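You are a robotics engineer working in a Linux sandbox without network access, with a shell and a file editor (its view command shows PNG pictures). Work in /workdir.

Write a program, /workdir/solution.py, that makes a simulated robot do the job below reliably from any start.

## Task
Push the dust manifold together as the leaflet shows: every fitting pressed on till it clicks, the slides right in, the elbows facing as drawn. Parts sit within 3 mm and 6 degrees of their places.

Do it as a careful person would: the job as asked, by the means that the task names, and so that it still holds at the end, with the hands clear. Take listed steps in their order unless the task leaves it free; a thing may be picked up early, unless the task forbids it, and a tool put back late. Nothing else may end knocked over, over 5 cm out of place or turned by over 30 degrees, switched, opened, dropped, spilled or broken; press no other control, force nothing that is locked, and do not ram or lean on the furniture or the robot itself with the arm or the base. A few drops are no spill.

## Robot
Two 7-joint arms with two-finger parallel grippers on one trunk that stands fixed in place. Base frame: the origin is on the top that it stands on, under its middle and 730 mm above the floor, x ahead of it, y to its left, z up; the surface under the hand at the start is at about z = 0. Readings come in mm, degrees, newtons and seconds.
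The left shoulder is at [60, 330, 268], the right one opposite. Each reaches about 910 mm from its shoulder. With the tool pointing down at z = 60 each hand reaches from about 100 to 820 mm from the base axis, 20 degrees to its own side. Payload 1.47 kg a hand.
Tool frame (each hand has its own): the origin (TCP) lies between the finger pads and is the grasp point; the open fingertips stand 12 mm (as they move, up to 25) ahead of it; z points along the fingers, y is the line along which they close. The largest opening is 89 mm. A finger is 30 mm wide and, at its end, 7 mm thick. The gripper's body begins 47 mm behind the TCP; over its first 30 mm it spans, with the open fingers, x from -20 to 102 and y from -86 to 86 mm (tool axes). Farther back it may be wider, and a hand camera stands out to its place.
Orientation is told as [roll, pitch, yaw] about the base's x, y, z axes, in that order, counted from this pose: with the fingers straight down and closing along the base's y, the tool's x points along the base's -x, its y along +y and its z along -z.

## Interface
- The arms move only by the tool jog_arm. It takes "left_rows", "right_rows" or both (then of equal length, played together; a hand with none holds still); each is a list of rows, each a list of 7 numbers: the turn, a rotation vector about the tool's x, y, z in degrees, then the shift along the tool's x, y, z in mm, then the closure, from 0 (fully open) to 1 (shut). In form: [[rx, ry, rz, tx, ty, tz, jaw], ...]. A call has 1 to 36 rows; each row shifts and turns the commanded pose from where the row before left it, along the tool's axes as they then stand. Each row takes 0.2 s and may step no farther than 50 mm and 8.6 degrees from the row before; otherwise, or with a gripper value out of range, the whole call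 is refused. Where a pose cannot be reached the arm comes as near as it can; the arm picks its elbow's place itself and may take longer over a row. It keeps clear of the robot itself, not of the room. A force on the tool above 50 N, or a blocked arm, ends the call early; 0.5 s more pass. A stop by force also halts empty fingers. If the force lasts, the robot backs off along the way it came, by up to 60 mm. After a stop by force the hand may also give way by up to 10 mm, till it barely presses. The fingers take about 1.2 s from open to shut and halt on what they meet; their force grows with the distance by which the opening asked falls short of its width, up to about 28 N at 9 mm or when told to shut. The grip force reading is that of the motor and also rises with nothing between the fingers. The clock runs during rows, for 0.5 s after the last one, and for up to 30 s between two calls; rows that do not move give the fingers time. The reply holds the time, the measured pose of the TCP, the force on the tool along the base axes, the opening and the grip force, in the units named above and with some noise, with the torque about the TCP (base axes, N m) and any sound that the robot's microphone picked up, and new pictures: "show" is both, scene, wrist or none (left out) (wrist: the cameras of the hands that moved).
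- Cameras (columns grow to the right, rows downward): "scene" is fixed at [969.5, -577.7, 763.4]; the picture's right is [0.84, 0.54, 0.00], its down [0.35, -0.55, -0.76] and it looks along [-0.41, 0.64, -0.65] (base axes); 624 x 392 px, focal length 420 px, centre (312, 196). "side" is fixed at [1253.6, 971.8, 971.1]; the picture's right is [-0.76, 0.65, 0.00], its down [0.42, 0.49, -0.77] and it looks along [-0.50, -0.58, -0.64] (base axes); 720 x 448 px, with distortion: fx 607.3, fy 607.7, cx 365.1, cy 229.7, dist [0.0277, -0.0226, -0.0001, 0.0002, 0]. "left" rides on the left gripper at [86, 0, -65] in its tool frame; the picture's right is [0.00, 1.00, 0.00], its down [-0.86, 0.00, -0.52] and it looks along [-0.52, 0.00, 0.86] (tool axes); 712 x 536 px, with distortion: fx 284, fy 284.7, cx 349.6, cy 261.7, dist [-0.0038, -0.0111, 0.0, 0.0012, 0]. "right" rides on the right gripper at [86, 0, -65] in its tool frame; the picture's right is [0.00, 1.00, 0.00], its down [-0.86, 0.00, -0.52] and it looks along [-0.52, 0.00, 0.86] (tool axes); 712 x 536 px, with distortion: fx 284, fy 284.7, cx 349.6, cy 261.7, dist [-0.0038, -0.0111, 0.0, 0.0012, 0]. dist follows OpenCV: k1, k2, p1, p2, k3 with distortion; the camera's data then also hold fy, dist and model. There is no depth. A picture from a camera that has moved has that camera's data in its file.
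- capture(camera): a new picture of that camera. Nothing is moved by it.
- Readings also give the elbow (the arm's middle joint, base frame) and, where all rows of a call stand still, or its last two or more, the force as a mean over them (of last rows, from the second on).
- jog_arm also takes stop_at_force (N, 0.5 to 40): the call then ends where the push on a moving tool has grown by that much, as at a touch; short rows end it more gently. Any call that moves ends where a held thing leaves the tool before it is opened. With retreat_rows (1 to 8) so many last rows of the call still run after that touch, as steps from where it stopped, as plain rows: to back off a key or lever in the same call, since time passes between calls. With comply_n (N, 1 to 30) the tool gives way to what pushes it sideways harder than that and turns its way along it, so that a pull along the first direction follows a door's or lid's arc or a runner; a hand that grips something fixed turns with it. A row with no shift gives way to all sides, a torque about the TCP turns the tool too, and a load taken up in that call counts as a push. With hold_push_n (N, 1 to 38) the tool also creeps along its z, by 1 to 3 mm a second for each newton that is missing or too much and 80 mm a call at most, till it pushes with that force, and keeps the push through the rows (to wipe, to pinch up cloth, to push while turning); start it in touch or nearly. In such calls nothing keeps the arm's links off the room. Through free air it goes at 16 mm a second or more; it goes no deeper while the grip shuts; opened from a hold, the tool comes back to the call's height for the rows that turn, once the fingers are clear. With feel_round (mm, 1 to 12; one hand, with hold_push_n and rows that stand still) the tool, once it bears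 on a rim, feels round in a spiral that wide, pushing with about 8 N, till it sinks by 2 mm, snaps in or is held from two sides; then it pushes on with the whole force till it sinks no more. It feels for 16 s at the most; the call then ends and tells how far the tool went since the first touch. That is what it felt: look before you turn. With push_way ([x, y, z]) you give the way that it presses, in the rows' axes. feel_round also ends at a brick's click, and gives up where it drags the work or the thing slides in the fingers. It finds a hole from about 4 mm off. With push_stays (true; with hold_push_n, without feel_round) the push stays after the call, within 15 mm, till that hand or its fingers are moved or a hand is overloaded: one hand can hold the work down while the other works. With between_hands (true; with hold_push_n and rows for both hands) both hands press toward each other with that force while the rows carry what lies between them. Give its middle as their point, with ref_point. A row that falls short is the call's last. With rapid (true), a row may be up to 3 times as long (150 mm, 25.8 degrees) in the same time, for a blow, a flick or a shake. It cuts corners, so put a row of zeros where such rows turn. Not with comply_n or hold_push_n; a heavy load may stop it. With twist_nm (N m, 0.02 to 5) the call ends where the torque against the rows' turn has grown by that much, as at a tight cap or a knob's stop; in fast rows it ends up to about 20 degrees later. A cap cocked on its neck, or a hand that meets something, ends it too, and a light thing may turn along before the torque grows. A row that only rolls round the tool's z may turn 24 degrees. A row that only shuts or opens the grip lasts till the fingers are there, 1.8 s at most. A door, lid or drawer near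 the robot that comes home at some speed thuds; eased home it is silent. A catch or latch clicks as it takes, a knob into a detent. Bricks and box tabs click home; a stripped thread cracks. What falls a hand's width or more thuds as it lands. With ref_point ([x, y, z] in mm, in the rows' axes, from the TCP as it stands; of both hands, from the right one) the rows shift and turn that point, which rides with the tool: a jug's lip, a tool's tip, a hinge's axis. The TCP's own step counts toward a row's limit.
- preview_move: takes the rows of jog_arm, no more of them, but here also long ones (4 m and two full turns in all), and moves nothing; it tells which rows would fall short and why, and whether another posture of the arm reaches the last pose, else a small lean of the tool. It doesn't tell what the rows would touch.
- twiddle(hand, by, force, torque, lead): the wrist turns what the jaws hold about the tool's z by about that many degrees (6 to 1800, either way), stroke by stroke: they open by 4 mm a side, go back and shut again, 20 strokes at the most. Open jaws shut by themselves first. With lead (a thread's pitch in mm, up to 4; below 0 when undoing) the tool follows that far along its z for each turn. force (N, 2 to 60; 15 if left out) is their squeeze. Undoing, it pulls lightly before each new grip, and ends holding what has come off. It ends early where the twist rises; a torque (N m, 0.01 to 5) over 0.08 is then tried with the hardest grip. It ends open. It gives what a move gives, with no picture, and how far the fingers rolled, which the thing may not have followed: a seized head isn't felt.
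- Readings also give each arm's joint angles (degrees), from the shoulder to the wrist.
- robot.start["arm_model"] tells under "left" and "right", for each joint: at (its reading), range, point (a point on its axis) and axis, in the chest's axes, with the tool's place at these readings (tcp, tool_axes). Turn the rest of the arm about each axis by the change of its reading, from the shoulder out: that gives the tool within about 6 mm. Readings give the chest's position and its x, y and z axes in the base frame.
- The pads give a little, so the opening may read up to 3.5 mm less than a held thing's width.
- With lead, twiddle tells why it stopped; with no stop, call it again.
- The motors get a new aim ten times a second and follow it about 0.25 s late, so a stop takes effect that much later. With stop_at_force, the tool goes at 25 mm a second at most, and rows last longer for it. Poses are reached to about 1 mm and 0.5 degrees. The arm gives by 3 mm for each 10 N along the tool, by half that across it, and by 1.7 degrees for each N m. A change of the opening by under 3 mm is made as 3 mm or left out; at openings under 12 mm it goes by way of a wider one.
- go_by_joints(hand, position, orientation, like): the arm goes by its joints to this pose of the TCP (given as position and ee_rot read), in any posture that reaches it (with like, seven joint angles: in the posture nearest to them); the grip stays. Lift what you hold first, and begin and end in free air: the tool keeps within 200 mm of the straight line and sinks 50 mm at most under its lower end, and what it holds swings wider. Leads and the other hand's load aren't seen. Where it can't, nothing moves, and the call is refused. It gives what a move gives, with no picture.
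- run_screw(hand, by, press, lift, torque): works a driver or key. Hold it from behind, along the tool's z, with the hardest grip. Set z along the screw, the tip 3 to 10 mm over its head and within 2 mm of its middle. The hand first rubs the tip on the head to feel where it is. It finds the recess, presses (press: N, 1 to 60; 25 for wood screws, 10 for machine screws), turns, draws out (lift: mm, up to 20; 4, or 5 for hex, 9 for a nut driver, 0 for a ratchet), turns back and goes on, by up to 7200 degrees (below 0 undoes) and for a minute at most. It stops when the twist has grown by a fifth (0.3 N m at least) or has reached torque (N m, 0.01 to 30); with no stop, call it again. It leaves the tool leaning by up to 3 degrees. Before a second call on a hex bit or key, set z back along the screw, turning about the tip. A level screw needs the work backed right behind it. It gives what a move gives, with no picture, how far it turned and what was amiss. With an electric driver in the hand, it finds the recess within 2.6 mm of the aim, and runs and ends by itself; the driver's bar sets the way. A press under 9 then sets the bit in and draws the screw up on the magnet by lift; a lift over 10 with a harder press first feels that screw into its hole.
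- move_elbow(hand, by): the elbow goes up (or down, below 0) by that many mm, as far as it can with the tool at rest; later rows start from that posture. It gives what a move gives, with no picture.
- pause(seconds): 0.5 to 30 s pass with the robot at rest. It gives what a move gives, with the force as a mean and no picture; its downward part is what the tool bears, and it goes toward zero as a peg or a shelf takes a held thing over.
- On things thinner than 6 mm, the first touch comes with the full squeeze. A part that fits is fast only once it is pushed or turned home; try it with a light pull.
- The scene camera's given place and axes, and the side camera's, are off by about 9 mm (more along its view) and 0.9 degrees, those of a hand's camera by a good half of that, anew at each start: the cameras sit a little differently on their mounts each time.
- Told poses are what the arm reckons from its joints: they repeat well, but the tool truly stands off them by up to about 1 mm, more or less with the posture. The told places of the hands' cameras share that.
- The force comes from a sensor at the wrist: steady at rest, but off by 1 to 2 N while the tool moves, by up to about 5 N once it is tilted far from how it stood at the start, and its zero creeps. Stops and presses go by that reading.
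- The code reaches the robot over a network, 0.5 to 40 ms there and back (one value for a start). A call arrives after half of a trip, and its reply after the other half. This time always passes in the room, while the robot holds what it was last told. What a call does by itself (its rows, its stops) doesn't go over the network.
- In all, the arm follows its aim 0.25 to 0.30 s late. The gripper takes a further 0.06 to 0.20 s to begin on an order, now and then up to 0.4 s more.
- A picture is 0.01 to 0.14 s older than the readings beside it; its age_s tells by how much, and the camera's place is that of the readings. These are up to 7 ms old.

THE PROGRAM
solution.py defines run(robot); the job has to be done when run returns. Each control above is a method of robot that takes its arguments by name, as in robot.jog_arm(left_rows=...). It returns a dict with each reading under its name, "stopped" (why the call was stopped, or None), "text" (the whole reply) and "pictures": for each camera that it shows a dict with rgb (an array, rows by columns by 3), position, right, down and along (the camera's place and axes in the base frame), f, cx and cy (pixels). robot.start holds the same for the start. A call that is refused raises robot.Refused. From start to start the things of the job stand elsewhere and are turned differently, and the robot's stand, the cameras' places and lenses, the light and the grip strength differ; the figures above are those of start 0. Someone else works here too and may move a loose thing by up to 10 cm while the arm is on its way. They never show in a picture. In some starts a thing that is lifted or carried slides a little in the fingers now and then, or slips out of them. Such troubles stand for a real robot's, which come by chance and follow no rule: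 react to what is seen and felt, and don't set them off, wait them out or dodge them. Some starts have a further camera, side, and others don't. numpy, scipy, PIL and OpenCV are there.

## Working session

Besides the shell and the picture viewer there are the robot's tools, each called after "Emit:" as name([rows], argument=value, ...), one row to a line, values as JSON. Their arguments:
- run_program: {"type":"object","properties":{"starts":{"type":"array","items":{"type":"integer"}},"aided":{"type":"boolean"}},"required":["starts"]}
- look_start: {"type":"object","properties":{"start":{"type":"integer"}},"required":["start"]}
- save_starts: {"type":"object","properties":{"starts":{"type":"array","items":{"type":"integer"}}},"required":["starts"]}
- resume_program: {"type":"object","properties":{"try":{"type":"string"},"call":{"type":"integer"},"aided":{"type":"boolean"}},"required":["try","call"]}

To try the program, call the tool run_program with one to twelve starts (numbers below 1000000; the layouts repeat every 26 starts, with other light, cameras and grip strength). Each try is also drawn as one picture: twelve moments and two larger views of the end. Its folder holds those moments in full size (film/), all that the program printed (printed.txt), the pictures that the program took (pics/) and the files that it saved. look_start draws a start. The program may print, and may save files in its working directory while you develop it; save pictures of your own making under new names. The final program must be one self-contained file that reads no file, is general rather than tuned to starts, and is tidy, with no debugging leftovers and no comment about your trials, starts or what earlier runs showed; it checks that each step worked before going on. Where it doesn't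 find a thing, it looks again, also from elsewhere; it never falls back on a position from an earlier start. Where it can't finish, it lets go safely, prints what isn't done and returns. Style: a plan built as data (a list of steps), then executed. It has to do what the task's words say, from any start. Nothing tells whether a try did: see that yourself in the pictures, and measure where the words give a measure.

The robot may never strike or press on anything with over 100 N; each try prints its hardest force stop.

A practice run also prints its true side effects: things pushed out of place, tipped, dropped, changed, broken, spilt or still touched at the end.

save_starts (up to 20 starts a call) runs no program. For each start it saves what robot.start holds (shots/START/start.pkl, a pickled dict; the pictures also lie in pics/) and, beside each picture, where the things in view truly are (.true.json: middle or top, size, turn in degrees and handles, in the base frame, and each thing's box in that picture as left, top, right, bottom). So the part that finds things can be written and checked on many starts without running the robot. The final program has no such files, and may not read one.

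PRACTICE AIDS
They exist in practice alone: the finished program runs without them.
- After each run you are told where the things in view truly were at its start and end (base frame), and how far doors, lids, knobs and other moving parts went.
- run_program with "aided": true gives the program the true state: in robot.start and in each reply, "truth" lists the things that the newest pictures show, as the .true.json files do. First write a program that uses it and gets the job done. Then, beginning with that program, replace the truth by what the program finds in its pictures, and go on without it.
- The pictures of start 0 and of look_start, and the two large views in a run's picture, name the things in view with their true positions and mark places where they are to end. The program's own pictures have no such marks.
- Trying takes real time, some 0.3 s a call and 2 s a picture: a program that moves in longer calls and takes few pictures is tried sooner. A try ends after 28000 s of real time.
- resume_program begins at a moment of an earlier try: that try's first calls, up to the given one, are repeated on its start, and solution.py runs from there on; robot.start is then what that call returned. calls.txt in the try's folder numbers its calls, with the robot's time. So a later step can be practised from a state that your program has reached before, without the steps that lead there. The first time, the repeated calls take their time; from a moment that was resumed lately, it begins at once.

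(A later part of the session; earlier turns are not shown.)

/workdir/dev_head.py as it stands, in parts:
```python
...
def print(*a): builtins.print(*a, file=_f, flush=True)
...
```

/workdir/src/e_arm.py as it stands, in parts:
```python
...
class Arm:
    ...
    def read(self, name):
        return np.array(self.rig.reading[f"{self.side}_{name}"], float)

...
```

```bash
cd /workdir && cat src/i_plan.py
```

```text
# ---------------------------------------------------------------- choosing grips

PLAY, STAND_OFF, LIFT = 11.0, 65.0, 70.0


def hand_gaps(obstacles, tools, openings):
    """The gap between the gripper and the obstacles, for each pose of the tool and opening."""
    gaps = np.zeros(len(tools))
    for opening in np.unique(openings):
        which = openings == opening
        gaps[which] = obstacles.gap(carry_balls(tools[which], gripper_balls(opening)), enough=7)
    return gaps


def backed(tools, by):
    return tools @ pose(-by * Z)


class Grips:
    """The ways to hold a part: poses of the tool in the part's frame, with their widths and costs."""
    # How far from the fingertips and from the middle of the pads a handle may lie, and at what cost.
    FIRM = (13, 0, 0), (8, 0, .1), (9, 6, .4), (9, -6, .4)
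    SCANT = (3, 0, .9), (4, 7, 1.1), (4, -7, 1.1), (9, 11, 1), (9, -11, 1)

    def __init__(self, part):
        tools, widths, costs = [], [], []
        for handle in part.handles:
            for across in np.array(handle.directions):
                first = unit(np.cross(across, np.cross(across, Z + 1e-3 * X)))
                ways = turn(np.arange(0, 360, 15)[:, None] * across) @ first
                ways = ways[ways[:, 0] > -.01] if part.is_round else ways
                for sign, (depth, aside, cost) in product((1, -1), self.FIRM + self.SCANT * (handle.cost < MAKESHIFT)):
                    rotations = np.stack([np.cross(sign * across, ways), np.tile(sign * across, (len(ways), 1)), ways], -1)
                    tools.append(pose(handle.centre, rotations) @ pose((aside, 0, depth - fingertip(handle.width))))
                    widths += [handle.width] * len(ways)
                    costs += [handle.cost + cost] * len(ways)
        self.tools, self.widths, self.costs = np.vstack(tools), np.array(widths), np.array(costs)
        self.body, self.checked = Obstacles([replace(part, pose=np.eye(4))], floor=-1e3), np.zeros(len(costs), bool)
        self.regular = range(len(costs))

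    def add(self, tool, width):
        """Takes in a further pose of the tool, which is used only where it is asked for by the index given back."""
        self.tools, self.widths = np.vstack([self.tools, tool[None]]), np.append(self.widths, width)
        self.costs, self.checked = np.append(self.costs, 0), np.append(self.checked, True)
        return len(self.costs) - 1

    def sound(self, which):
        """Which of these grips leave the fingers clear of the rest of the part, shut and on their way."""
        new = np.unique(which[~self.checked[which]])
        self.checked[new] = True
        for back, wider, least in ((0, 2.6, 0), (0, PLAY, 1), (22, PLAY, 1), (44, PLAY, 1)):
            clear = hand_gaps(self.body, backed(self.tools[new], back), self.widths[new] + wider) > least
            self.costs[new[~clear]], new = np.inf, new[clear]
        return self.costs[which] < np.inf


@dataclass
class Hold:
    """One arm holding a part at one pose. The empty hand comes or goes backed off, the full one along the route."""
    arm: Arm
    grip: int
    at: np.ndarray
    tool: np.ndarray
    route: np.ndarray
    posture: np.ndarray
    empty_posture: np.ndarray
    full_posture: np.ndarray
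    cost: float

    def make_way(self):
        self.arm.other.park(self.posture, self.empty_posture, self.full_posture)


@dataclass
class Move:
    """The holds through which a part goes: picked up, perhaps given and taken, and then seated or stood on the bench."""
    holds: list
    extra: float = 0.0
    seats: bool = True

    @property
    def cost(self):
        return self.extra + sum(hold.cost for hold in self.holds)


def cheapest(moves):
    return sorted(moves, key=lambda move: move.cost)[:1]


class Planner:
    """Works out how a part gets from where it lies to its seat."""

    def __init__(self, bench, part):
        self.bench, self.part, self.grips = bench, part, Grips(part)

    def spins(self, frame):
        """The poses that count as the same; for a round part, one of them has its y level."""
        if not self.part.is_round:
            return frame[None]
        up = frame[2, :3] + 1e-6 * X
        return frame @ pose(rotation=turn((azimuth_of(up) + np.arange(0, 360, 15))[:, None] * Z))

    def misgivings(self, arm, tools):
        """A cost for poses of the tool where this arm has failed with the part, higher if it was turned alike."""
        return sum((np.linalg.norm(tools[:, :3, 3] - hold.tool[:3, 3], axis=1) < 80)
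                   * (1 + 3 * (np.einsum("nij,ij->n", tools[:, :3, :3], hold.tool[:3, :3]) > 2.6))
                   for hold in self.part.failures if hold.arm is arm)

    def reachable(self, tools, route, tries):
        """For each arm, the postures at the grip, for the empty and for the full hand; their cost is infinite if out of reach."""
        for arm in self.bench.rig.arms:
            wrists = np.linalg.norm(tools[:, :3, 3] - 247 * tools[:, :3, 2] - arm.linkage.shoulder, axis=1)
            which, costs = np.flatnonzero(wrists < 740), np.full(len(tools), np.inf)
            postures, hand, tightest = np.zeros((4, len(tools), 7)), rough_gripper_balls(45), np.zeros(len(tools))
            if len(which):
                postures[0, which], costs[which] = arm.postures_for(tools[which], hand, least=6, tries=tries, touching=True)
            for i, ends in enumerate((tools, backed(tools, STAND_OFF), shifted(tools, route[-1]), shifted(tools, route[len(route) // 2]))):
                if len(which := np.flatnonzero(costs < np.inf)):
                    postures[i, which], reached = arm.linkage.solve(ends[which], postures[0, which], 8 if i else 1)
                    gaps = np.minimum(arm.clearance(postures[i, which], hand, touching=True), arm.leeway(postures[i, which]))
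                    reached &= (abs(postures[i, which] - postures[0, which]).max(1) < 40) & (gaps > 6)
                    costs[which] += np.where(reached, arm.linkage.strain(postures[i, which]) / 4 + np.maximum(.75 - gaps / 29, 0), np.inf)
                    tightest[which] = np.maximum(tightest[which], arm.tightness(postures[i, which]))
            yield arm, postures[:3], costs + tightest / 2

    def holds(self, poses, route, lean, grips=None, tries=4):
        """The best hold for each arm and grip, over some poses of the part, with the tool at most so far from upright."""
        grips = np.array(sorted(set(self.grips.regular if grips is None else grips)), int)
        at, grip = (index.ravel() for index in np.meshgrid(np.arange(len(poses)), grips))
        tools = poses[at] @ self.grips.tools[grip]
        leans = angle_between(tools[:, :3, 2], -Z)
        costs = np.where(leans < lean, self.grips.costs[grip] / 2 + 2.5 * (leans / lean) ** 2, np.inf)
        order = np.argsort(costs + np.random.default_rng(0).uniform(0, 1.5, len(costs)))[:np.isfinite(costs).sum()]
        obstacles, best, kept = self.bench.rig.obstacles, {}, 0
        for start in range(0, len(order), 600):
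            batch = order[start:start + 600]
            batch = batch[self.grips.sound(grip[batch])]
            gaps = np.full(len(batch), np.inf)
            stations = [(0, 0 * Z, PLAY), (0, 0 * Z, 2), (30, 0 * Z, PLAY), (STAND_OFF, 0 * Z, PLAY)]
            for back, shift, wider in stations + [(0, shift, 2) for shift in route]:
                placed = shifted(backed(tools[batch], back), shift)
                gaps = np.minimum(gaps, hand_gaps(obstacles, placed, self.grips.widths[grip[batch]] + wider))
                batch, gaps = batch[gaps > .7], gaps[gaps > .7]
            for arm, postures, strains in self.reachable(tools[batch], route, tries):
                totals = costs[batch] + strains / 2 + 3 * (1 - gaps / 7) ** 2 + self.misgivings(arm, tools[batch])
                for i, total, *three in zip(batch, totals, *postures):
                    if total < getattr(best.get((arm, grip[i])), "cost", np.inf):
                        best[arm, grip[i]] = Hold(arm, grip[i], poses[at[i]], tools[i], route, *three, total)
            kept += len(batch)
            if kept > 1200 and best:
                break
        return sorted(best.values(), key=lambda hold: hold.cost)

    def on_bench(self, poses, grips=None, tries=4):
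        return self.holds(poses, np.array([.5, 1])[:, None] * LIFT * Z, 65, grips, tries)

    def on_seat(self, grips=None):
        seat = self.bench.seat_of(self.part)
        route = np.array([.3, .6, 1])[:, None] * LIFT * Z
        if self.part.kind == "slide":
            out = -(2 * self.part.radius + 20) * seat[:3, 1]
            route = np.array([out / 2, out, out + 45 * Z])
        return self.holds(self.spins(seat), route, 100, grips)

    def carries(self, picks, ends):
        """The cheapest move in which one hand takes the part all the way, as a list of none or one."""
        ends = {(hold.arm, hold.grip): hold for hold in ends}
        moves = [Move([hold, ends[hold.arm, hold.grip]]) for hold in picks if (hold.arm, hold.grip) in ends]
        return cheapest(moves)

    def varied(self, holds, count):
        """The best holds, with no more than two of any one orientation of the grip."""
        kept, seen = [], Counter()
        for hold in holds:
            key = hold.arm, self.grips.widths[hold.grip], tuple(np.round(self.grips.tools[hold.grip, :3, 1:3].ravel() * 2.5))
            seen[key] += 1
            if seen[key] <= 2:
                kept.append(hold)
        return kept[:count]

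    def gaps_between_hands(self, given, taken, spin):
        """For one grip and each of several others, how near the two grippers come as the part changes hands."""
        tools, widths = inverse(self.grips.tools[given]) @ spin @ self.grips.tools[taken], self.grips.widths[taken]
        gaps, width = np.full(len(taken), np.inf), self.grips.widths[given]
        stations = [(0, 2, 0, 2), (0, 2, 0, PLAY), (0, PLAY, 0, 2)]
        stations += [station for back in (20, 45) for station in ((0, 2, back, PLAY), (back, PLAY, 0, 2))]
        for giver_back, giver_wider, taker_back, taker_wider in stations:
            giver = gripper_balls(width + giver_wider) - [0, 0, giver_back, 0]
            for i in np.flatnonzero(gaps > 2):
                taker = carry_balls(backed(tools[i], taker_back), gripper_balls(widths[i] + taker_wider))
                gaps[i] = min(gaps[i], gap_between(taker, giver))
        return gaps

    def meeting(self, pick, end, spin):
        """The giver's and the taker's hold where they can meet, low over the bench; None if there is no such place."""
        grips = self.grips.tools[pick.grip], spin @ self.grips.tools[end.grip]
        things = [thing.middle for thing in (self.bench.chamber, *self.bench.boards)]
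        spots = np.array([(a + b) / 2 * (X + Y) + height * Z for a, b in combinations_with_replacement(things, 2)
                          for height in (130, 200, 280)])
        chance = np.random.default_rng(0)
        poses = pose(chance.choice(spots, 12000), Rotation.random(12000, chance).as_matrix()) @ pose(-self.part.shape.middle)
        costs = poses[:, 2, 3] / 150
        for hold, grip in zip((pick, end), grips):
            tools = poses @ grip
            wrists = tools[:, :3, 3] - 247 * tools[:, :3, 2] - hold.arm.linkage.shoulder
            costs += (angle_between(tools[:, :3, 2], -Z) / 75) ** 4 + np.maximum(abs(np.linalg.norm(wrists, axis=1) - 480) - 120, 0) / 60
            costs += angle_between(tools[:, :3, 2] - Z / 2, wrists * (X + Y) - 400 * Z) / 70
        order = np.argsort(costs)[:120]
        poses, costs, holds = poses[order], costs[order] / 2, []
        for hold, grip in zip((pick, end), grips):
            tools, hand = poses @ grip, rough_gripper_balls(self.grips.widths[hold.grip] + PLAY)
            there, strains = hold.arm.postures_for(tools, hand, least=15, tries=4)
            away, reached = hold.arm.linkage.solve(backed(tools, STAND_OFF), there, 8)
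            costs += np.where(reached & (hold.arm.clearance(away, hand) > 15), strains / 2, np.inf) + self.misgivings(hold.arm, tools)
            holds.append([Hold(hold.arm, hold.grip, tool @ inverse(self.grips.tools[hold.grip]), tool, None, *postures, 0)
                          for tool, *postures in zip(tools, there, away, there)])
        for i in np.argsort(costs)[:np.isfinite(costs).sum()]:
            giver, taker = holds[0][i], holds[1][i]
            gaps = [gap_between(a.arm.linkage.balls(posture)[1], b.arm.balls(b.full_posture))
                    for a, b in ((giver, taker), (taker, giver)) for posture in (a.full_posture, a.empty_posture)]
            if min(gaps) > 20:
                return replace(giver, cost=costs[i] / 2), taker
        return None

    def handovers(self, picks, ends):
        """The cheapest move in which the part changes hands in the air, as a list of none or one."""
        pairs = []
        spins = pose(rotation=turn(np.arange(0, 360 if self.part.is_round else 1, 90)[:, None] * Z))
        for arm in self.bench.rig.arms:
            takers = self.varied([hold for hold in ends if hold.arm is not arm], 60 // len(spins))
            for pick, spin in product(self.varied([hold for hold in picks if hold.arm is arm], 70 // len(spins)), spins):
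                gaps = self.gaps_between_hands(pick.grip, [hold.grip for hold in takers], spin)
                pairs += [(pick.cost + end.cost + max(7 - gap, 0) / 2, pick, end, spin) for end, gap in zip(takers, gaps) if gap > 2]
        moves, tried = [], Counter()
        for cost, pick, end, spin in sorted(pairs, key=lambda pair: pair[0]):
            tried.update([id(pick), id(end)])
            if max(tried[id(pick)], tried[id(end)]) <= 2 and len(moves) < 3 and tried["meetings"] < 14:
                tried["meetings"] += 1
                if met := self.meeting(pick, end, spin):
                    moves.append(Move([pick, *met, end], cost - pick.cost - end.cost + 1))
        return cheapest(moves)

    def stands(self, near, *lays):
        """For a few free spots near the given points, the poses in which the part stands there upright, then as in some poses."""
        for rotation in (frame[:3, :3] for frame in (np.eye(4), *lays)):
            spots, room = self.bench.free_spots(self.part, rotation)
            costs = np.maximum(cdist(spots, near), 420).max(1) / 70 - np.minimum(room, 75) / 25
            costs += np.linalg.norm(spots - self.part.middle, axis=1) / 300 if self.part.pose is not None else 0
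            for _ in range(min(5, len(spots))):
                spot = spots[costs.argmin()]
                costs += np.maximum(90 - np.linalg.norm(spots - spot, axis=1), 0)
                yield resting(self.part.shape, yawed([rotation], 30), spot[None])

    def relays(self, picks, seats, way):
        """The cheapest move that stands the part where one hand can take it on to its seat, as a list of none or one."""
        takers = [seats[0].arm] + ([picks[0].arm] if way == self.carries else self.bench.rig.arms)
        for poses in self.stands([arm.linkage.shoulder for arm in takers]):
            stood = self.on_bench(poses, [hold.grip for hold in picks] if way == self.carries else None)
            for move in way(picks, stood):
                onward = self.carries(self.on_bench(self.spins(move.holds[-1].at), [hold.grip for hold in seats]), seats)
                if onward:
                    return [replace(move, extra=move.extra + onward[0].cost + 1, seats=False)]
        return []

    def presses(self):
        """The holds in which the fingertips bear on the seated part from above, flat or with their corners."""
        crown, seats = self.part.crown, self.spins(self.bench.seat_of(self.part))
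        rotations = [np.transpose([np.cross(across, -Z), across, -Z]) for way in np.array(crown.directions) for across in (way, -way)]
        tips = [pose(rotation=turn(lean * Y)) @ pose((14 * np.sign(lean), 0, -fingertip(crown.width))) for lean in (0, 17, -17, 34, -34)]
        grips = [self.grips.add(pose(crown.centre, rotation) @ tip, crown.width) for rotation, tip in product(rotations, tips)]
        return self.holds(seats, [STAND_OFF * Z], 36, grips) or self.holds(seats, [STAND_OFF * Z], 36, grips, tries=50)

    def picks(self, without=None):
        """The holds that take the part from where it is; the postures are searched harder if none is found at once."""
        self.bench.rig.obstacles = Obstacles([thing for thing in self.bench.solids(but=self.part) if thing is not without])
        poses = self.spins(self.part.pose)
        return self.on_bench(poses) or self.on_bench(poses, tries=50)

    def in_the_way(self):
        """The loose parts close by, first those without which the part is easiest to pick up."""
        cloud = cKDTree(carry(self.part.pose, self.part.shape.cloud))
        gaps = {other: cloud.query(carry(other.pose, other.shape.hull))[0].min() for other in self.bench.loose}
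        near = [other for other, gap in gaps.items() if other is not self.part and gap < 45]
        return sorted(near, key=lambda other: min([hold.cost for hold in self.picks(other)], default=20 + gaps[other]))

    def aside(self):
        """The cheapest move of the part to a free spot, or None."""
        picks = self.picks()
        for poses in self.stands([picks[0].arm.linkage.shoulder], picks[0].at) if picks else ():
            for move in self.carries(picks, self.on_bench(poses, [hold.grip for hold in picks])):
                return replace(move, seats=False)
        return None

    def next_move(self):
        """The best move of the part toward its seat, or None."""
        picks = [hold for hold in self.picks() if self.grips.costs[hold.grip] < MAKESHIFT]
        if not picks:
            return None
        moves = self.carries(picks, self.on_seat([hold.grip for hold in picks]))
        seats = [] if moves and moves[0].cost < 6 else self.on_seat()
        for search, worth in ((lambda: self.relays(picks, seats, self.carries), 6), (lambda: self.handovers(picks, seats), 7),
                              (lambda: self.relays(picks, seats, self.handovers), 13)):
            if seats and not (moves and moves[0].cost < worth):
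                moves = cheapest(moves + search())
        return moves[0] if moves else None
```

```bash
cd /workdir && cat show.py; python show.py 040_start214 1 110 111 112 113 2>&1 | tail -3
```

```text
from dev import *
import sys
# show.py run half pic[:x] ...   overlay of the current part (x: none)
R=Run(sys.argv[1]); half=float(sys.argv[2]); ims=[]
for a in sys.argv[3:]:
    n=int(a.split(':')[0]); m=a.split(':')[1] if ':' in a else ''
    v=R.view(n); b=R.bench(n); p=b.part
    if len(a.split(':'))>2: p=b.parts[a.split(':')[2].replace('_',' ')]
    if 'n' in m:
        e=R.pics[n+1]
        if b.held: p.pose=[a for a in b.rig.arms if a.side==R.pics[n]['holder']][0].tool@e['grasp']
        else: p.pose=e['poses'][p.name]
        b.chamber.pose=e['poses']['chamber']
    th=[] if 'x' in m else [p]+([b.chamber] if 'c' in m else [])
    im=overlay(th,v,p.middle if half else None,half,size=400 if half else 712,gamma=.7,others=[b.chamber,p],r=0 if not half else 1)
    cv2.putText(im,str(n),(5,20),0,.6,(255,0,0),2); ims.append(im)
k=3 if half else 2
while len(ims)%k and len(ims)>k: ims.append(0*ims[0])
cv2.imwrite('/workdir/v/show.png',np.vstack([np.hstack(ims[i:i+k]) for i in range(0,len(ims),k)])[...,::-1])
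```

```bash
cd /workdir && python show.py 040_start214 0 110:x 111:x 112:x 113:x 2>&1 | tail -3
```

```text
(no output)
```

View /workdir/v/show.png

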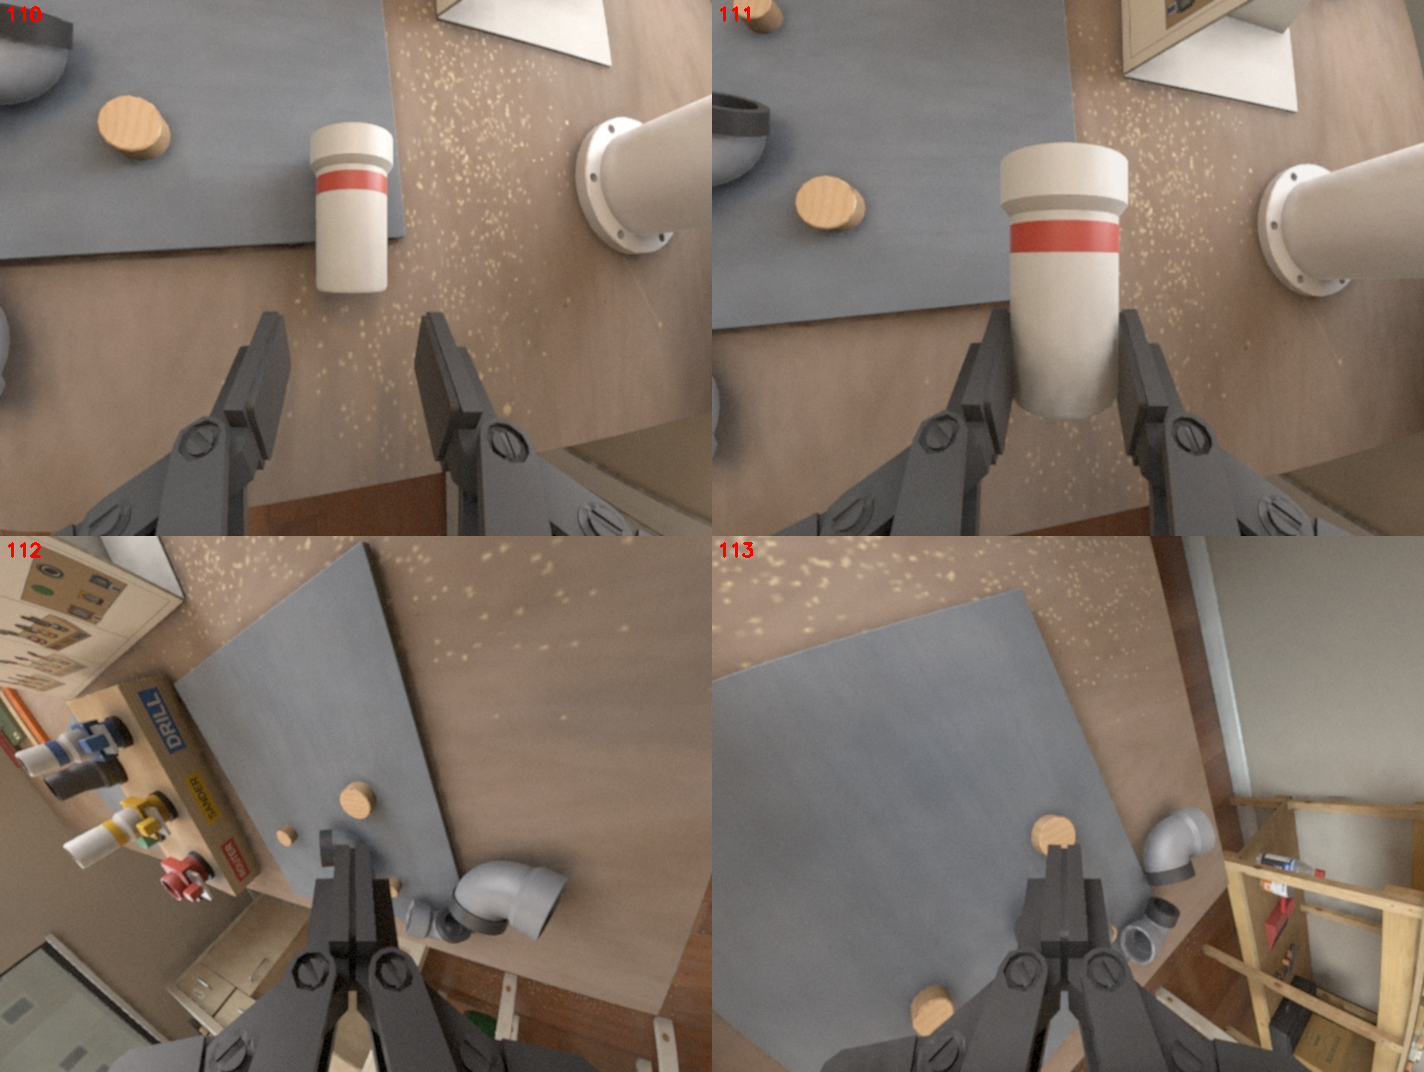

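```bash
cd /workdir && cat > t75.py <<'E'
import glob,re,os
for d in sorted(glob.glob('runs/0[2-4]*')):
    if not os.path.exists(d+'/log.txt'): continue
    L=open(d+'/log.txt').read().split('\n'); cur=None; stage=None; last=-99; w={}; nl=0; move=''
    for i,l in enumerate(L):
        s=l.strip()
        if s.startswith('> fit '): cur=s[6:]
        elif s.startswith('< next_move'): move=re.sub(r' ?cpu.*','',s[12:].strip())
        elif re.match(r'> (pick_up|seat|hand_over|set_down|press_on|slide_in|let_go|press_home|push_on)',s):
            stage=s[2:]; nl+= stage.startswith('pick_up'); 
            if stage.startswith('pick_up'): t0=None
        if 'left the tool' in s and s.startswith('. #') and i-last>6:
            last=i; m=re.match(r'\. #(\d+) (\d+)s (\S+) (\w) \[(.*?)\] F \[.*?\] w (\S+)',s)
            st=int(d.split('start')[1])
            print(d[5:],'L%d'%(st%26),cur,'|',stage,'lift#',nl,m.group(3),m.group(5),'w',m.group(6),'|',move)
E
python t75.py; ls runs | grep -c "^0[2-4]"
```

```text
022_start146 L16 adaptor | seat lift# 1 go_ 458.8, -152.4, 144.8 w 0.0 | 4.5 l36/28 l36/75
022_start146 L16 large riser | pick_up lift# 15 jog 662.1, 411.7, 109.1 w 4.8 | 2.4 l40/11 l40/75
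022_start149 L19 red slide | seat lift# 9 go_ 666.0, 141.8, 150.4 w 0.0 | 1.6 l14/0 l14/0
023_start150 L20 blue gate | pick_up lift# 3 jog 589.8, -149.4, 83.8 w 0.0 | 1.3 l41/15 l41/15
026_start139 L9 medium elbow | pick_up lift# 15 jog 746.6, 147.7, 91.3 w 1.6 | 3.6 l39/10 l39/34 r35/62 r35/15
026_start153 L23 medium elbow | pick_up lift# 19 jog 591.9, 84.8, 116.6 w 4.3 | 3.6 l39/6 l39/69 r35/37 r35/0
028_start157 L1 blue slide | seat lift# 6 go_ 640.9, 45.0, 125.1 w 0.0 | 2.1 l14/1 l14/0
028_start157 L1 yellow slide | pick_up lift# 9 jog 600.0, -92.8, 114.1 w 0.0 | 2.0 l14/0 l14/0
032_start166 L10 blue slide | pick_up lift# 8 jog 485.3, -108.9, 108.6 w 0.0 | 4.3 r14/30 r14/30
032_start166 L10 yellow slide | pick_up lift# 9 jog 623.6, -317.6, 106.5 w 0.0 | 2.3 r14/15 r14/15
032_start168 L12 yellow slide | seat lift# 7 go_ 546.6, -471.6, 122.9 w 0.0 | 4.9 r14/0 r14/0
033_start166 L10 blue slide | pick_up lift# 1 jog 494.8, -136.0, 109.2 w 0.0 | 6.2 r4/23 r4/29 l14/61 l14/15
033_start166 L10 yellow slide | seat lift# 3 go_ 610.2, 95.5, 157.5 w 0.0 | 2.2 r14/15 r14/15
035_start167 L11 blue slide | set_down lift# 5 go_ 236.8, -48.3, 111.3 w 0.0 | 21.2 REST r29/5 r29/71 l16/68 l16/30
037_start196 L14 blue slide | seat lift# 7 go_ 570.4, -56.4, 152.8 w 0.0 | 1.9 r14/1 r14/0
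037_start196 L14 blue slide | set_down lift# 10 go_ 370.7, -276.3, 113.6 w 0.0 | 6.6 REST r14/31 r14/30
037_start196 L14 medium elbow | hand_over lift# 18 go_ 584.5, 61.2, 214.2 w 43.1 | 10.3 l75/21 l75/74 r39/65 r39/0
039_start188 L6 large riser | pick_up lift# 11 jog 334.9, 415.0, 102.9 w 23.4 | 4.1 l40/52 l40/45
040_start206 L24 yellow slide | set_down lift# 7 go_ 563.9, -287.3, 185.9 w 0.0 | 16.7 REST r14/30 r14/30
040_start214 L6 large riser | seat lift# 11 go_ 390.5, 393.8, 129.4 w 0.0 | 4.6 l40/38 l40/60
66
```

```bash
cd /workdir && cat src/e_arm.py
```

```text
# ---------------------------------------------------------------- moving the arms

class Halt(Exception):
    """What was under way cannot go on as planned."""


# A picture that shows nothing of what is sought can also leave a fit without a solution.
SETBACKS = Halt, ValueError, LookupError


# The gap that is kept in free air and from a parked arm, and the second to fourth joints of a raised arm.
MARGIN, ROOMY, RAISED = 22.0, 55.0, (-10, 0, 42)


def travel(a, b):
    """How far apart postures are, with the joints near the shoulder counting most."""
    return np.linalg.norm((a - b) * [1, 1, .8, .8, .5, .5, .3], axis=-1)


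class Way:
    """The search for an arm's way to a posture. A tree grows from either end; its branches are chains of postures."""

    def __init__(self, arm, goal):
        self.arm, self.linkage, self.ends = arm, arm.linkage, np.stack([arm.posture, goal])
        self.gaps = partial(arm.clearance, hand=arm.hand_balls(), others=arm.other.balls())
        self.end_gaps, self.trees = self.gaps(self.ends), [[[end]] for end in self.ends]

    def clear(self, postures):
        wanted = (self.end_gaps - 2 + .8 * travel(postures[:, None], self.ends)).min(1)
        return self.gaps(postures) > np.minimum(wanted, MARGIN)

    def single(self, steps):
        """Whether a move by joints goes straight through these postures: the tool keeps near the chord and hardly under
        its lower end, the wrist stays above that end or sinks little more than the tool does, and no load tips far."""
        tools, joints, _ = self.linkage.forward(steps)
        if len(self.arm.load) and angle_between(tools[:, 2, :3], tools[0, 2, :3]).max() > 28:
            return False
        places, wrist, lower = tools[:, :3, 3], joints[:, 5, 2], tools[[0, -1], 2, 3].min()
        bulge = np.linalg.norm(places - np.linspace(places[0], places[-1], len(places)), axis=1).max()
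        return bulge < 130 and places[:, 2].min() > lower - 30 and wrist.min() > lower + min(65, wrist[0] - places[0, 2] - 45)

    def join(self, a, b):
        """The hops of a straight join; None if it isn't clear."""
        steps = np.linspace(a, b, 3 + int(travel(a, b) / 1.5))
        if not self.clear(steps[::5]).all():
            return None
        if self.single(steps):
            return [b] if self.clear(steps).all() else None
        halfway = self.linkage.definite((a + b) / 2) if travel(a, b) > 30 else (a + b) / 2
        return (first := self.join(a, halfway)) and (second := self.join(halfway, b)) and first + second

    def tips(self):
        return [np.array([branch[-1] for branch in tree]) for tree in self.trees]

    def grow(self, which, aims, reach):
        """Lets a tree grow toward each aim from its nearest tip, as far as that is clear."""
        tips, aims = self.tips()[which], np.clip(aims, *self.linkage.bounds)
        nearest = travel(aims[:, None], tips).argmin(1)
        share = reach / np.maximum(travel(aims, tips[nearest]), reach)[:, None]
        aims = self.linkage.definite(tips[nearest] + (aims - tips[nearest]) * share)
        lines = np.linspace(tips[nearest], aims, 2 + int(travel(aims, tips[nearest]).max() / 3), axis=1)[:, 1:]
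        free = np.logical_and.accumulate(self.clear(lines.reshape(-1, 7)).reshape(len(aims), -1), 1)
        free &= (self.linkage.definite(lines) == lines).all(-1)
        self.trees[which] += [self.trees[which][i] + [line[good][-1]] for i, line, good in zip(nearest, lines, free) if good.any()]

    def lifted(self, posture):
        """The posture with the tool higher by various amounts, and with the arm more or less raised."""
        tools = shifted(self.linkage.forward(posture)[0], np.array([40, 80, 130, 200])[:, None] * Z)
        raised = np.array([posture[0], *RAISED, *posture[4:]])
        return np.vstack([self.linkage.solve(tools, np.tile(posture, (4, 1)))[0], (posture + raised) / 2, raised])

    def straightened(self, chain):
        """The hops along a chain of postures, leaving out those that can be passed by."""
        if len(chain) == 1:
            return []
        shortcuts = ((i, hops) for i in range(len(chain) - 1, 0, -1) if (hops := self.join(chain[0], chain[i])))
        i, hops = next(shortcuts, (1, [chain[1]]))
        return hops + self.straightened(chain[i:])

    def find(self):
        """The hops of a clear way: straight, or back along the trail, or with the tool lifted, or else by chance detours."""
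        if direct := self.join(*self.ends):
            return direct
        for posture in self.arm.trail[::-1]:
            self.grow(0, posture[None], 200)
        chance, tried = np.random.default_rng(0), set()
        for detours, which in product(range(60), (0, 1)):
            scatter = chance.normal(0, (1, 1, 1, 1, 2, 2, 2), (40, 7)) * chance.uniform(0, 40, (40, 1))
            aims = chance.choice(np.vstack(self.tips()), 40) + scatter if detours else self.lifted(self.ends[which])
            self.grow(which, aims, 24 if detours else 200)
            out, back = self.tips()
            lengths = travel(out[:, None], back)
            if not detours:
                lengths += travel(out, self.ends[0])[:, None] + travel(back, self.ends[1])
            pairs = (pair for pair in zip(*np.unravel_index(np.argsort(lengths, None), lengths.shape)) if pair not in tried)
            for a, b in islice(pairs, 3 if detours else 40 * which):
                tried.add((a, b))
                if self.join(out[a], back[b]):
                    return self.straightened(self.trees[0][a] + self.trees[1][b][::-1])
        raise Halt(f"the {self.arm.side} arm finds no clear way")


class Rig:
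    """The robot, its latest readings and what it has to keep clear of."""

    def __init__(self, robot):
        self.robot, self.reading, self.clicks = robot, robot.start, 0
        self.obstacles, self.room = Obstacles([]), Room()
        self.arms = [Arm(self, "left"), Arm(self, "right")]

    @property
    def leaning(self):
        return "leant on" in self.reading["text"]

    def look(self, camera):
        picture = self.robot.capture(camera=camera.name)["pictures"][camera.name]
        return View(picture, camera, np.vstack([mast_balls()] + [arm.outline() for arm in self.arms]))

    def call(self, control, **arguments):
        try:
            self.reading = getattr(self.robot, control)(**arguments)
        except self.robot.Refused as refusal:
            raise Halt(f"{control} was refused: {refusal}") from None
        self.clicks += any(sound in str(self.reading.get("heard")) for sound in ("snap", "click"))
        return self.reading["stopped"]


class Arm:
    """One arm. Its load is what it carries, as balls in the tool's frame; its claim is room that it is about to need,
    and its trail holds the postures by which it came."""

    def __init__(self, rig, side):
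        self.rig, self.side = rig, side
        chest = pose(rig.reading["chest position"], np.transpose(rig.reading["chest axes"]))
        self.linkage = Linkage(rig.reading["arm_model"][side], chest)
        self.aim, self.jaw = self.tool, 0.0
        self.load, self.claim = NO_BALLS, NO_BALLS
        self.camera = Camera(side)
        self.trail, self.parked = [], False

    def read(self, name):
        return np.array(self.rig.reading[f"{self.side}_{name}"], float)

    @property
    def tool(self):
        return pose(self.read("position"), Rotation.from_euler("xyz", self.read("ee_rot"), True).as_matrix() @ TOOL_DOWN)

    @property
    def posture(self):
        return self.read("joint angles")

    @property
    def opening(self):
        return float(np.clip(self.read("opening"), 0, WIDEST))

    @property
    def force(self):
        return self.read("wrist_force")

    @property
    def other(self):
        return next(arm for arm in self.rig.arms if arm is not self)

    def hand_balls(self):
        return np.vstack([rough_gripper_balls(self.opening), self.load])

    def moving_balls(self, postures):
        tools, links = self.linkage.balls(postures)
        return np.concatenate([links, carry_balls(tools, self.hand_balls())], -2)

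    def balls(self, posture=None):
        return np.vstack([self.linkage.column, self.moving_balls(self.posture if posture is None else posture), self.claim])

    def outline(self):
        """The arm as it stands, in balls fine enough to tell what it hides."""
        links = self.linkage.balls(self.posture)[1]
        return np.vstack([self.linkage.column, links, carry_balls(self.tool, gripper_balls(self.opening))])

    def clearance(self, postures, hand, others=None, touching=False):
        """The least gap in each posture between the arm, with these balls as its hand, and everything else.

        With touching, the hand need only keep clear of the robot.
        """
        tools, links = self.linkage.balls(postures)
        hand = carry_balls(tools, hand)
        moving = np.concatenate([links, hand], 1)
        fixed = np.vstack([mast_balls(), self.other.linkage.column if others is None else others])
        upper = links[:, None, Linkage.UPPER]
        apart = np.linalg.norm(hand[:, :, None, :3] - upper[..., :3], axis=-1) - hand[:, :, None, 3] - upper[..., 3]
        return np.min([4 * self.rig.obstacles.gap(links[:, Linkage.BULK]),
                       self.rig.obstacles.gap((links if touching else moving)[:, Linkage.BEYOND]),
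                       self.rig.room.gap(moving[:, Linkage.BEYOND]), gap_between(moving, fixed), apart.min((1, 2)),
                       gap_between(np.concatenate([links[:, Linkage.WRIST], hand], 1), self.linkage.column)], 0)

    def link_gap(self, postures):
        """The least gap in each posture between the links past the shoulder's hub and the things on the bench."""
        return self.rig.obstacles.gap(self.linkage.balls(postures)[1][:, Linkage.BULK.start:])

    def tightness(self, postures):
        """A cost for postures that leave the links little room for the small corrections made at a grip or a seat."""
        return 10 * np.maximum(1 - self.link_gap(postures) / 24, 0) ** 3

    def would_touch(self, tool):
        """Whether a link would come up against something, were the tool to go straight to a pose."""
        here, there = self.link_gap(np.vstack([self.posture, self.linkage.solve(tool[None], self.posture[None], 6)[0]]))
        return there < min(here, 0) - 1

    def postures_for(self, targets, hand, others=None, least=4.0, tries=6, touching=False):
        """For each target the least strained clear posture and its cost, which is infinite if there is none."""
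        guesses = self.linkage.guesses(targets, tries)
        guesses[:, 0, :6] = self.posture[:6]
        postures, reached = self.linkage.solve(np.repeat(targets, tries, 0), guesses.reshape(-1, 7))
        costs = np.full(len(postures), np.inf)
        if reached.any():
            found = postures[reached]
            gaps = self.clearance(found, hand, others, touching)
            costs[reached] = np.where(gaps < least, np.inf, self.linkage.strain(found) + self.tightness(found) / 2 - gaps / 30 + 1)
        costs = (costs + travel(postures, self.posture) / 250).reshape(-1, tries)
        best = np.arange(len(targets)), costs.argmin(1)
        return postures.reshape(-1, tries, 7)[best], costs[best]

    def go(self, target, posture=None):
        """Goes through free air to a pose of the tool."""
        if posture is None:
            (posture,), (cost,) = self.postures_for(target[None], self.hand_balls(), self.other.balls(), tries=16)
            if cost == np.inf:
                raise Halt(f"the {self.side} arm has no posture for its goal")
        if abs(posture - self.posture).max() < .3:
            return
        self.parked = False
        if self.other.parked:
            self.other.park(*np.linspace(self.posture, posture, 5)[1:])
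        self.trail = [self.posture] + Way(self, posture).find()[:-1]
        for hop in self.trail[1:]:
            self.hop(self.linkage.forward(hop)[0], hop)
        self.hop(target, posture)

    def hop(self, tool, posture, splits=2):
        """One move by joints; where the robot refuses it, it is made in halves."""
        angles = Rotation.from_matrix(tool[:3, :3] @ TOOL_DOWN).as_euler("xyz", True)
        try:
            stopped = self.rig.call("go_by_joints", hand=self.side, position=tool[:3, 3].tolist(),
                                    orientation=angles.tolist(), like=posture.tolist())
        except Halt:
            if not splits:
                raise
            halfway = self.linkage.definite((self.posture + posture) / 2)
            self.hop(self.linkage.forward(halfway)[0], halfway, splits - 1)
            return self.hop(tool, posture, splits - 1)
        self.aim = self.tool if stopped else tool
        if np.linalg.norm(self.tool[:3, 3] - tool[:3, 3]) > 8:
            raise Halt(f"the {self.side} arm fell short: {stopped}")

    def go_to_posture(self, posture):
        self.go(self.linkage.forward(posture)[0], posture)

    def confine(self):
        """Bounds the first joint to what the shoulder can swing through without meeting anything."""
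        for end, sign in enumerate((-1, 1)):
            swings = np.arange(0, self.linkage.limits[end, 0] - self.posture[0] + sign / 2, sign)
            postures = self.posture + swings[:, None] * np.eye(7)[0]
            gaps = self.rig.obstacles.gap(self.linkage.balls(postures)[1][:, Linkage.HUB])
            free = np.append(gaps > min(gaps[0] - .5, 4), False)
            self.linkage.bounds[end, 0] = postures[free.argmin() - 1, 0]

    def rests(self):
        """The raised postures that the arm can take, the nearest first; or else its posture."""
        swings = np.clip([self.posture[0], *range(-140, 81, 20)], -140, 80).clip(*self.linkage.bounds[:, 0] + [2, -2])
        rests = np.array([(swung, *RAISED, 0, 100, self.posture[6])
                          for swung in sorted(set(swings), key=lambda swung: abs(swung - self.posture[0]))])
        free = self.clearance(rests, self.hand_balls()) > MARGIN
        return rests[free] if free.any() else self.posture[None]

    def leeway(self, postures):
        """For each posture, how far the other arm can keep from this one when it is parked."""
        balls, gaps = self.moving_balls(postures), np.full(len(postures), -np.inf)
        for rest in self.other.moving_balls(self.other.rests()):
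            if (tight := gaps < ROOMY).any():
                gaps[tight] = np.maximum(gaps[tight], gap_between(balls[tight], rest))
        return gaps

    def park(self, *postures):
        """Raises the arm out of the way, clear of the other arm as it stands and in these postures."""
        needed = np.vstack([self.other.balls(posture) for posture in (self.other.posture, *postures)])
        rests = self.rests()
        gaps = np.minimum(gap_between(self.moving_balls(rests), needed), ROOMY)
        if self.parked and gap_between(self.moving_balls(self.posture), needed) > .7 * gaps.max():
            return
        for rest in rests[np.argsort(np.arange(len(rests)) / 2 - gaps)[:5]]:
            with suppress(Halt):
                self.go_to_posture(rest)
                self.parked = True
                return

    def jog(self, rows, **options):
        return self.rig.call("jog_arm", **{f"{self.side}_rows": [[*map(float, row), self.jaw] for row in rows]}, **options)

    def move(self, target, step=14.0, **options):
        """Goes straight to a pose of the tool; tells why it stopped early, if it did."""
        change = inverse(self.aim) @ target
        rotvec, shift = rotvec_of(change[:3, :3]), change[:3, 3]
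        count = int(np.clip(np.ceil(max(np.linalg.norm(shift) / step, np.linalg.norm(rotvec) / 5)), 1, 36))
        rows = [[*rotvec / count, *turn(-rotvec * i / count) @ shift / count] for i in range(count)]
        stopped = self.jog(rows, **options)
        self.aim = self.tool if stopped or "comply_n" in options else target
        return stopped

    def follow(self, tools, force, step=3.0):
        """Goes through poses of the tool, making up at each for the arm's sag and friction; tells whether it had to stop."""
        return any(self.would_touch(tool) or self.move(tool @ inverse(self.tool) @ self.aim, step=step, stop_at_force=force)
                   or self.rig.leaning for tool in tools)

    def retreat(self, target):
        """Goes straight to a pose, on through light touches, and stops only where it is held back again and again."""
        return any(not self.move(target, step=5, stop_at_force=8) for _ in range(3))

    def ease(self, way, goal, force, zero, step):
        """Pushes along a direction step by step, yielding sideways, up to a click, so much force or the goal pose."""
        for _ in range(60):
            load = self.force - zero
            against = -load @ way
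            if self.rig.clicks or against > force or (goal - self.tool)[:3, 3] @ way < 0:
                break
            aside = load + against * way
            onward = np.clip(.3 * (force + 3 - against - np.linalg.norm(aside)), .5, step)
            self.move(shifted(self.aim, np.clip(.3 * aside, -1.5, 1.5) + onward * way), step=1.7)
        self.move(self.tool)

    def feel_along(self, shift, force, step=1.5):
        """Shifts the tool slowly until it meets so much force; tells whether it did."""
        return bool(self.move(shifted(self.aim, shift), step=step, stop_at_force=force))

    def open_to(self, opening):
        jaw = 1 - float(np.clip(opening, 0, WIDEST)) / WIDEST
        if jaw != self.jaw:
            self.jaw = jaw
            self.jog([np.zeros(6)])

    def press(self, way, force, **options):
        """Pushes along a direction with the tool otherwise at rest."""
        stopped = self.jog(np.zeros((5, 6)), hold_push_n=force, push_way=(self.tool[:3, :3].T @ way).tolist(), **options)
        self.aim = self.tool
        return stopped

    def look(self):
        return self.rig.look(self.camera)

    def look_round(self):
        """Pictures all round from where the hand is, with only its wrist turning."""
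        views = []
        for roll in sorted((-120, 0, 120), reverse=bool(self.posture[6] > 0)):
            with suppress(Halt):
                self.go_to_posture(np.append(self.posture[:6], roll))
                views.append(self.look())
        return views

    def look_at(self, target, directions, distance):
        return self.look() if self.aim_at(target, directions, distance) else None

    def aim_at(self, target, directions, distance):
        """Points the camera at a point along one of the directions, the first if it can; tells whether it got there."""
        gaze = HAND_CAMERA[:3, :3] @ unit([0, -.3, 1])
        rolls = np.arange(0, 360, 30)[:, None]
        rotations = np.vstack([turn(rolls * unit(d)) @ swing(gaze, unit(d)) for d in directions])
        tools = pose(target - rotations @ (distance * gaze + HAND_CAMERA[:3, 3]), rotations)
        postures, costs = self.postures_for(tools, self.hand_balls(), self.other.balls(), least=MARGIN, tries=4)
        costs += np.arange(len(tools)) // len(rolls) * .4 + travel(postures, self.posture) / 120
        for i in np.argsort(costs)[:3]:
            if costs[i] < np.inf:
                with suppress(Halt):
                    self.go(tools[i], postures[i])
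                    return True
        return False
```

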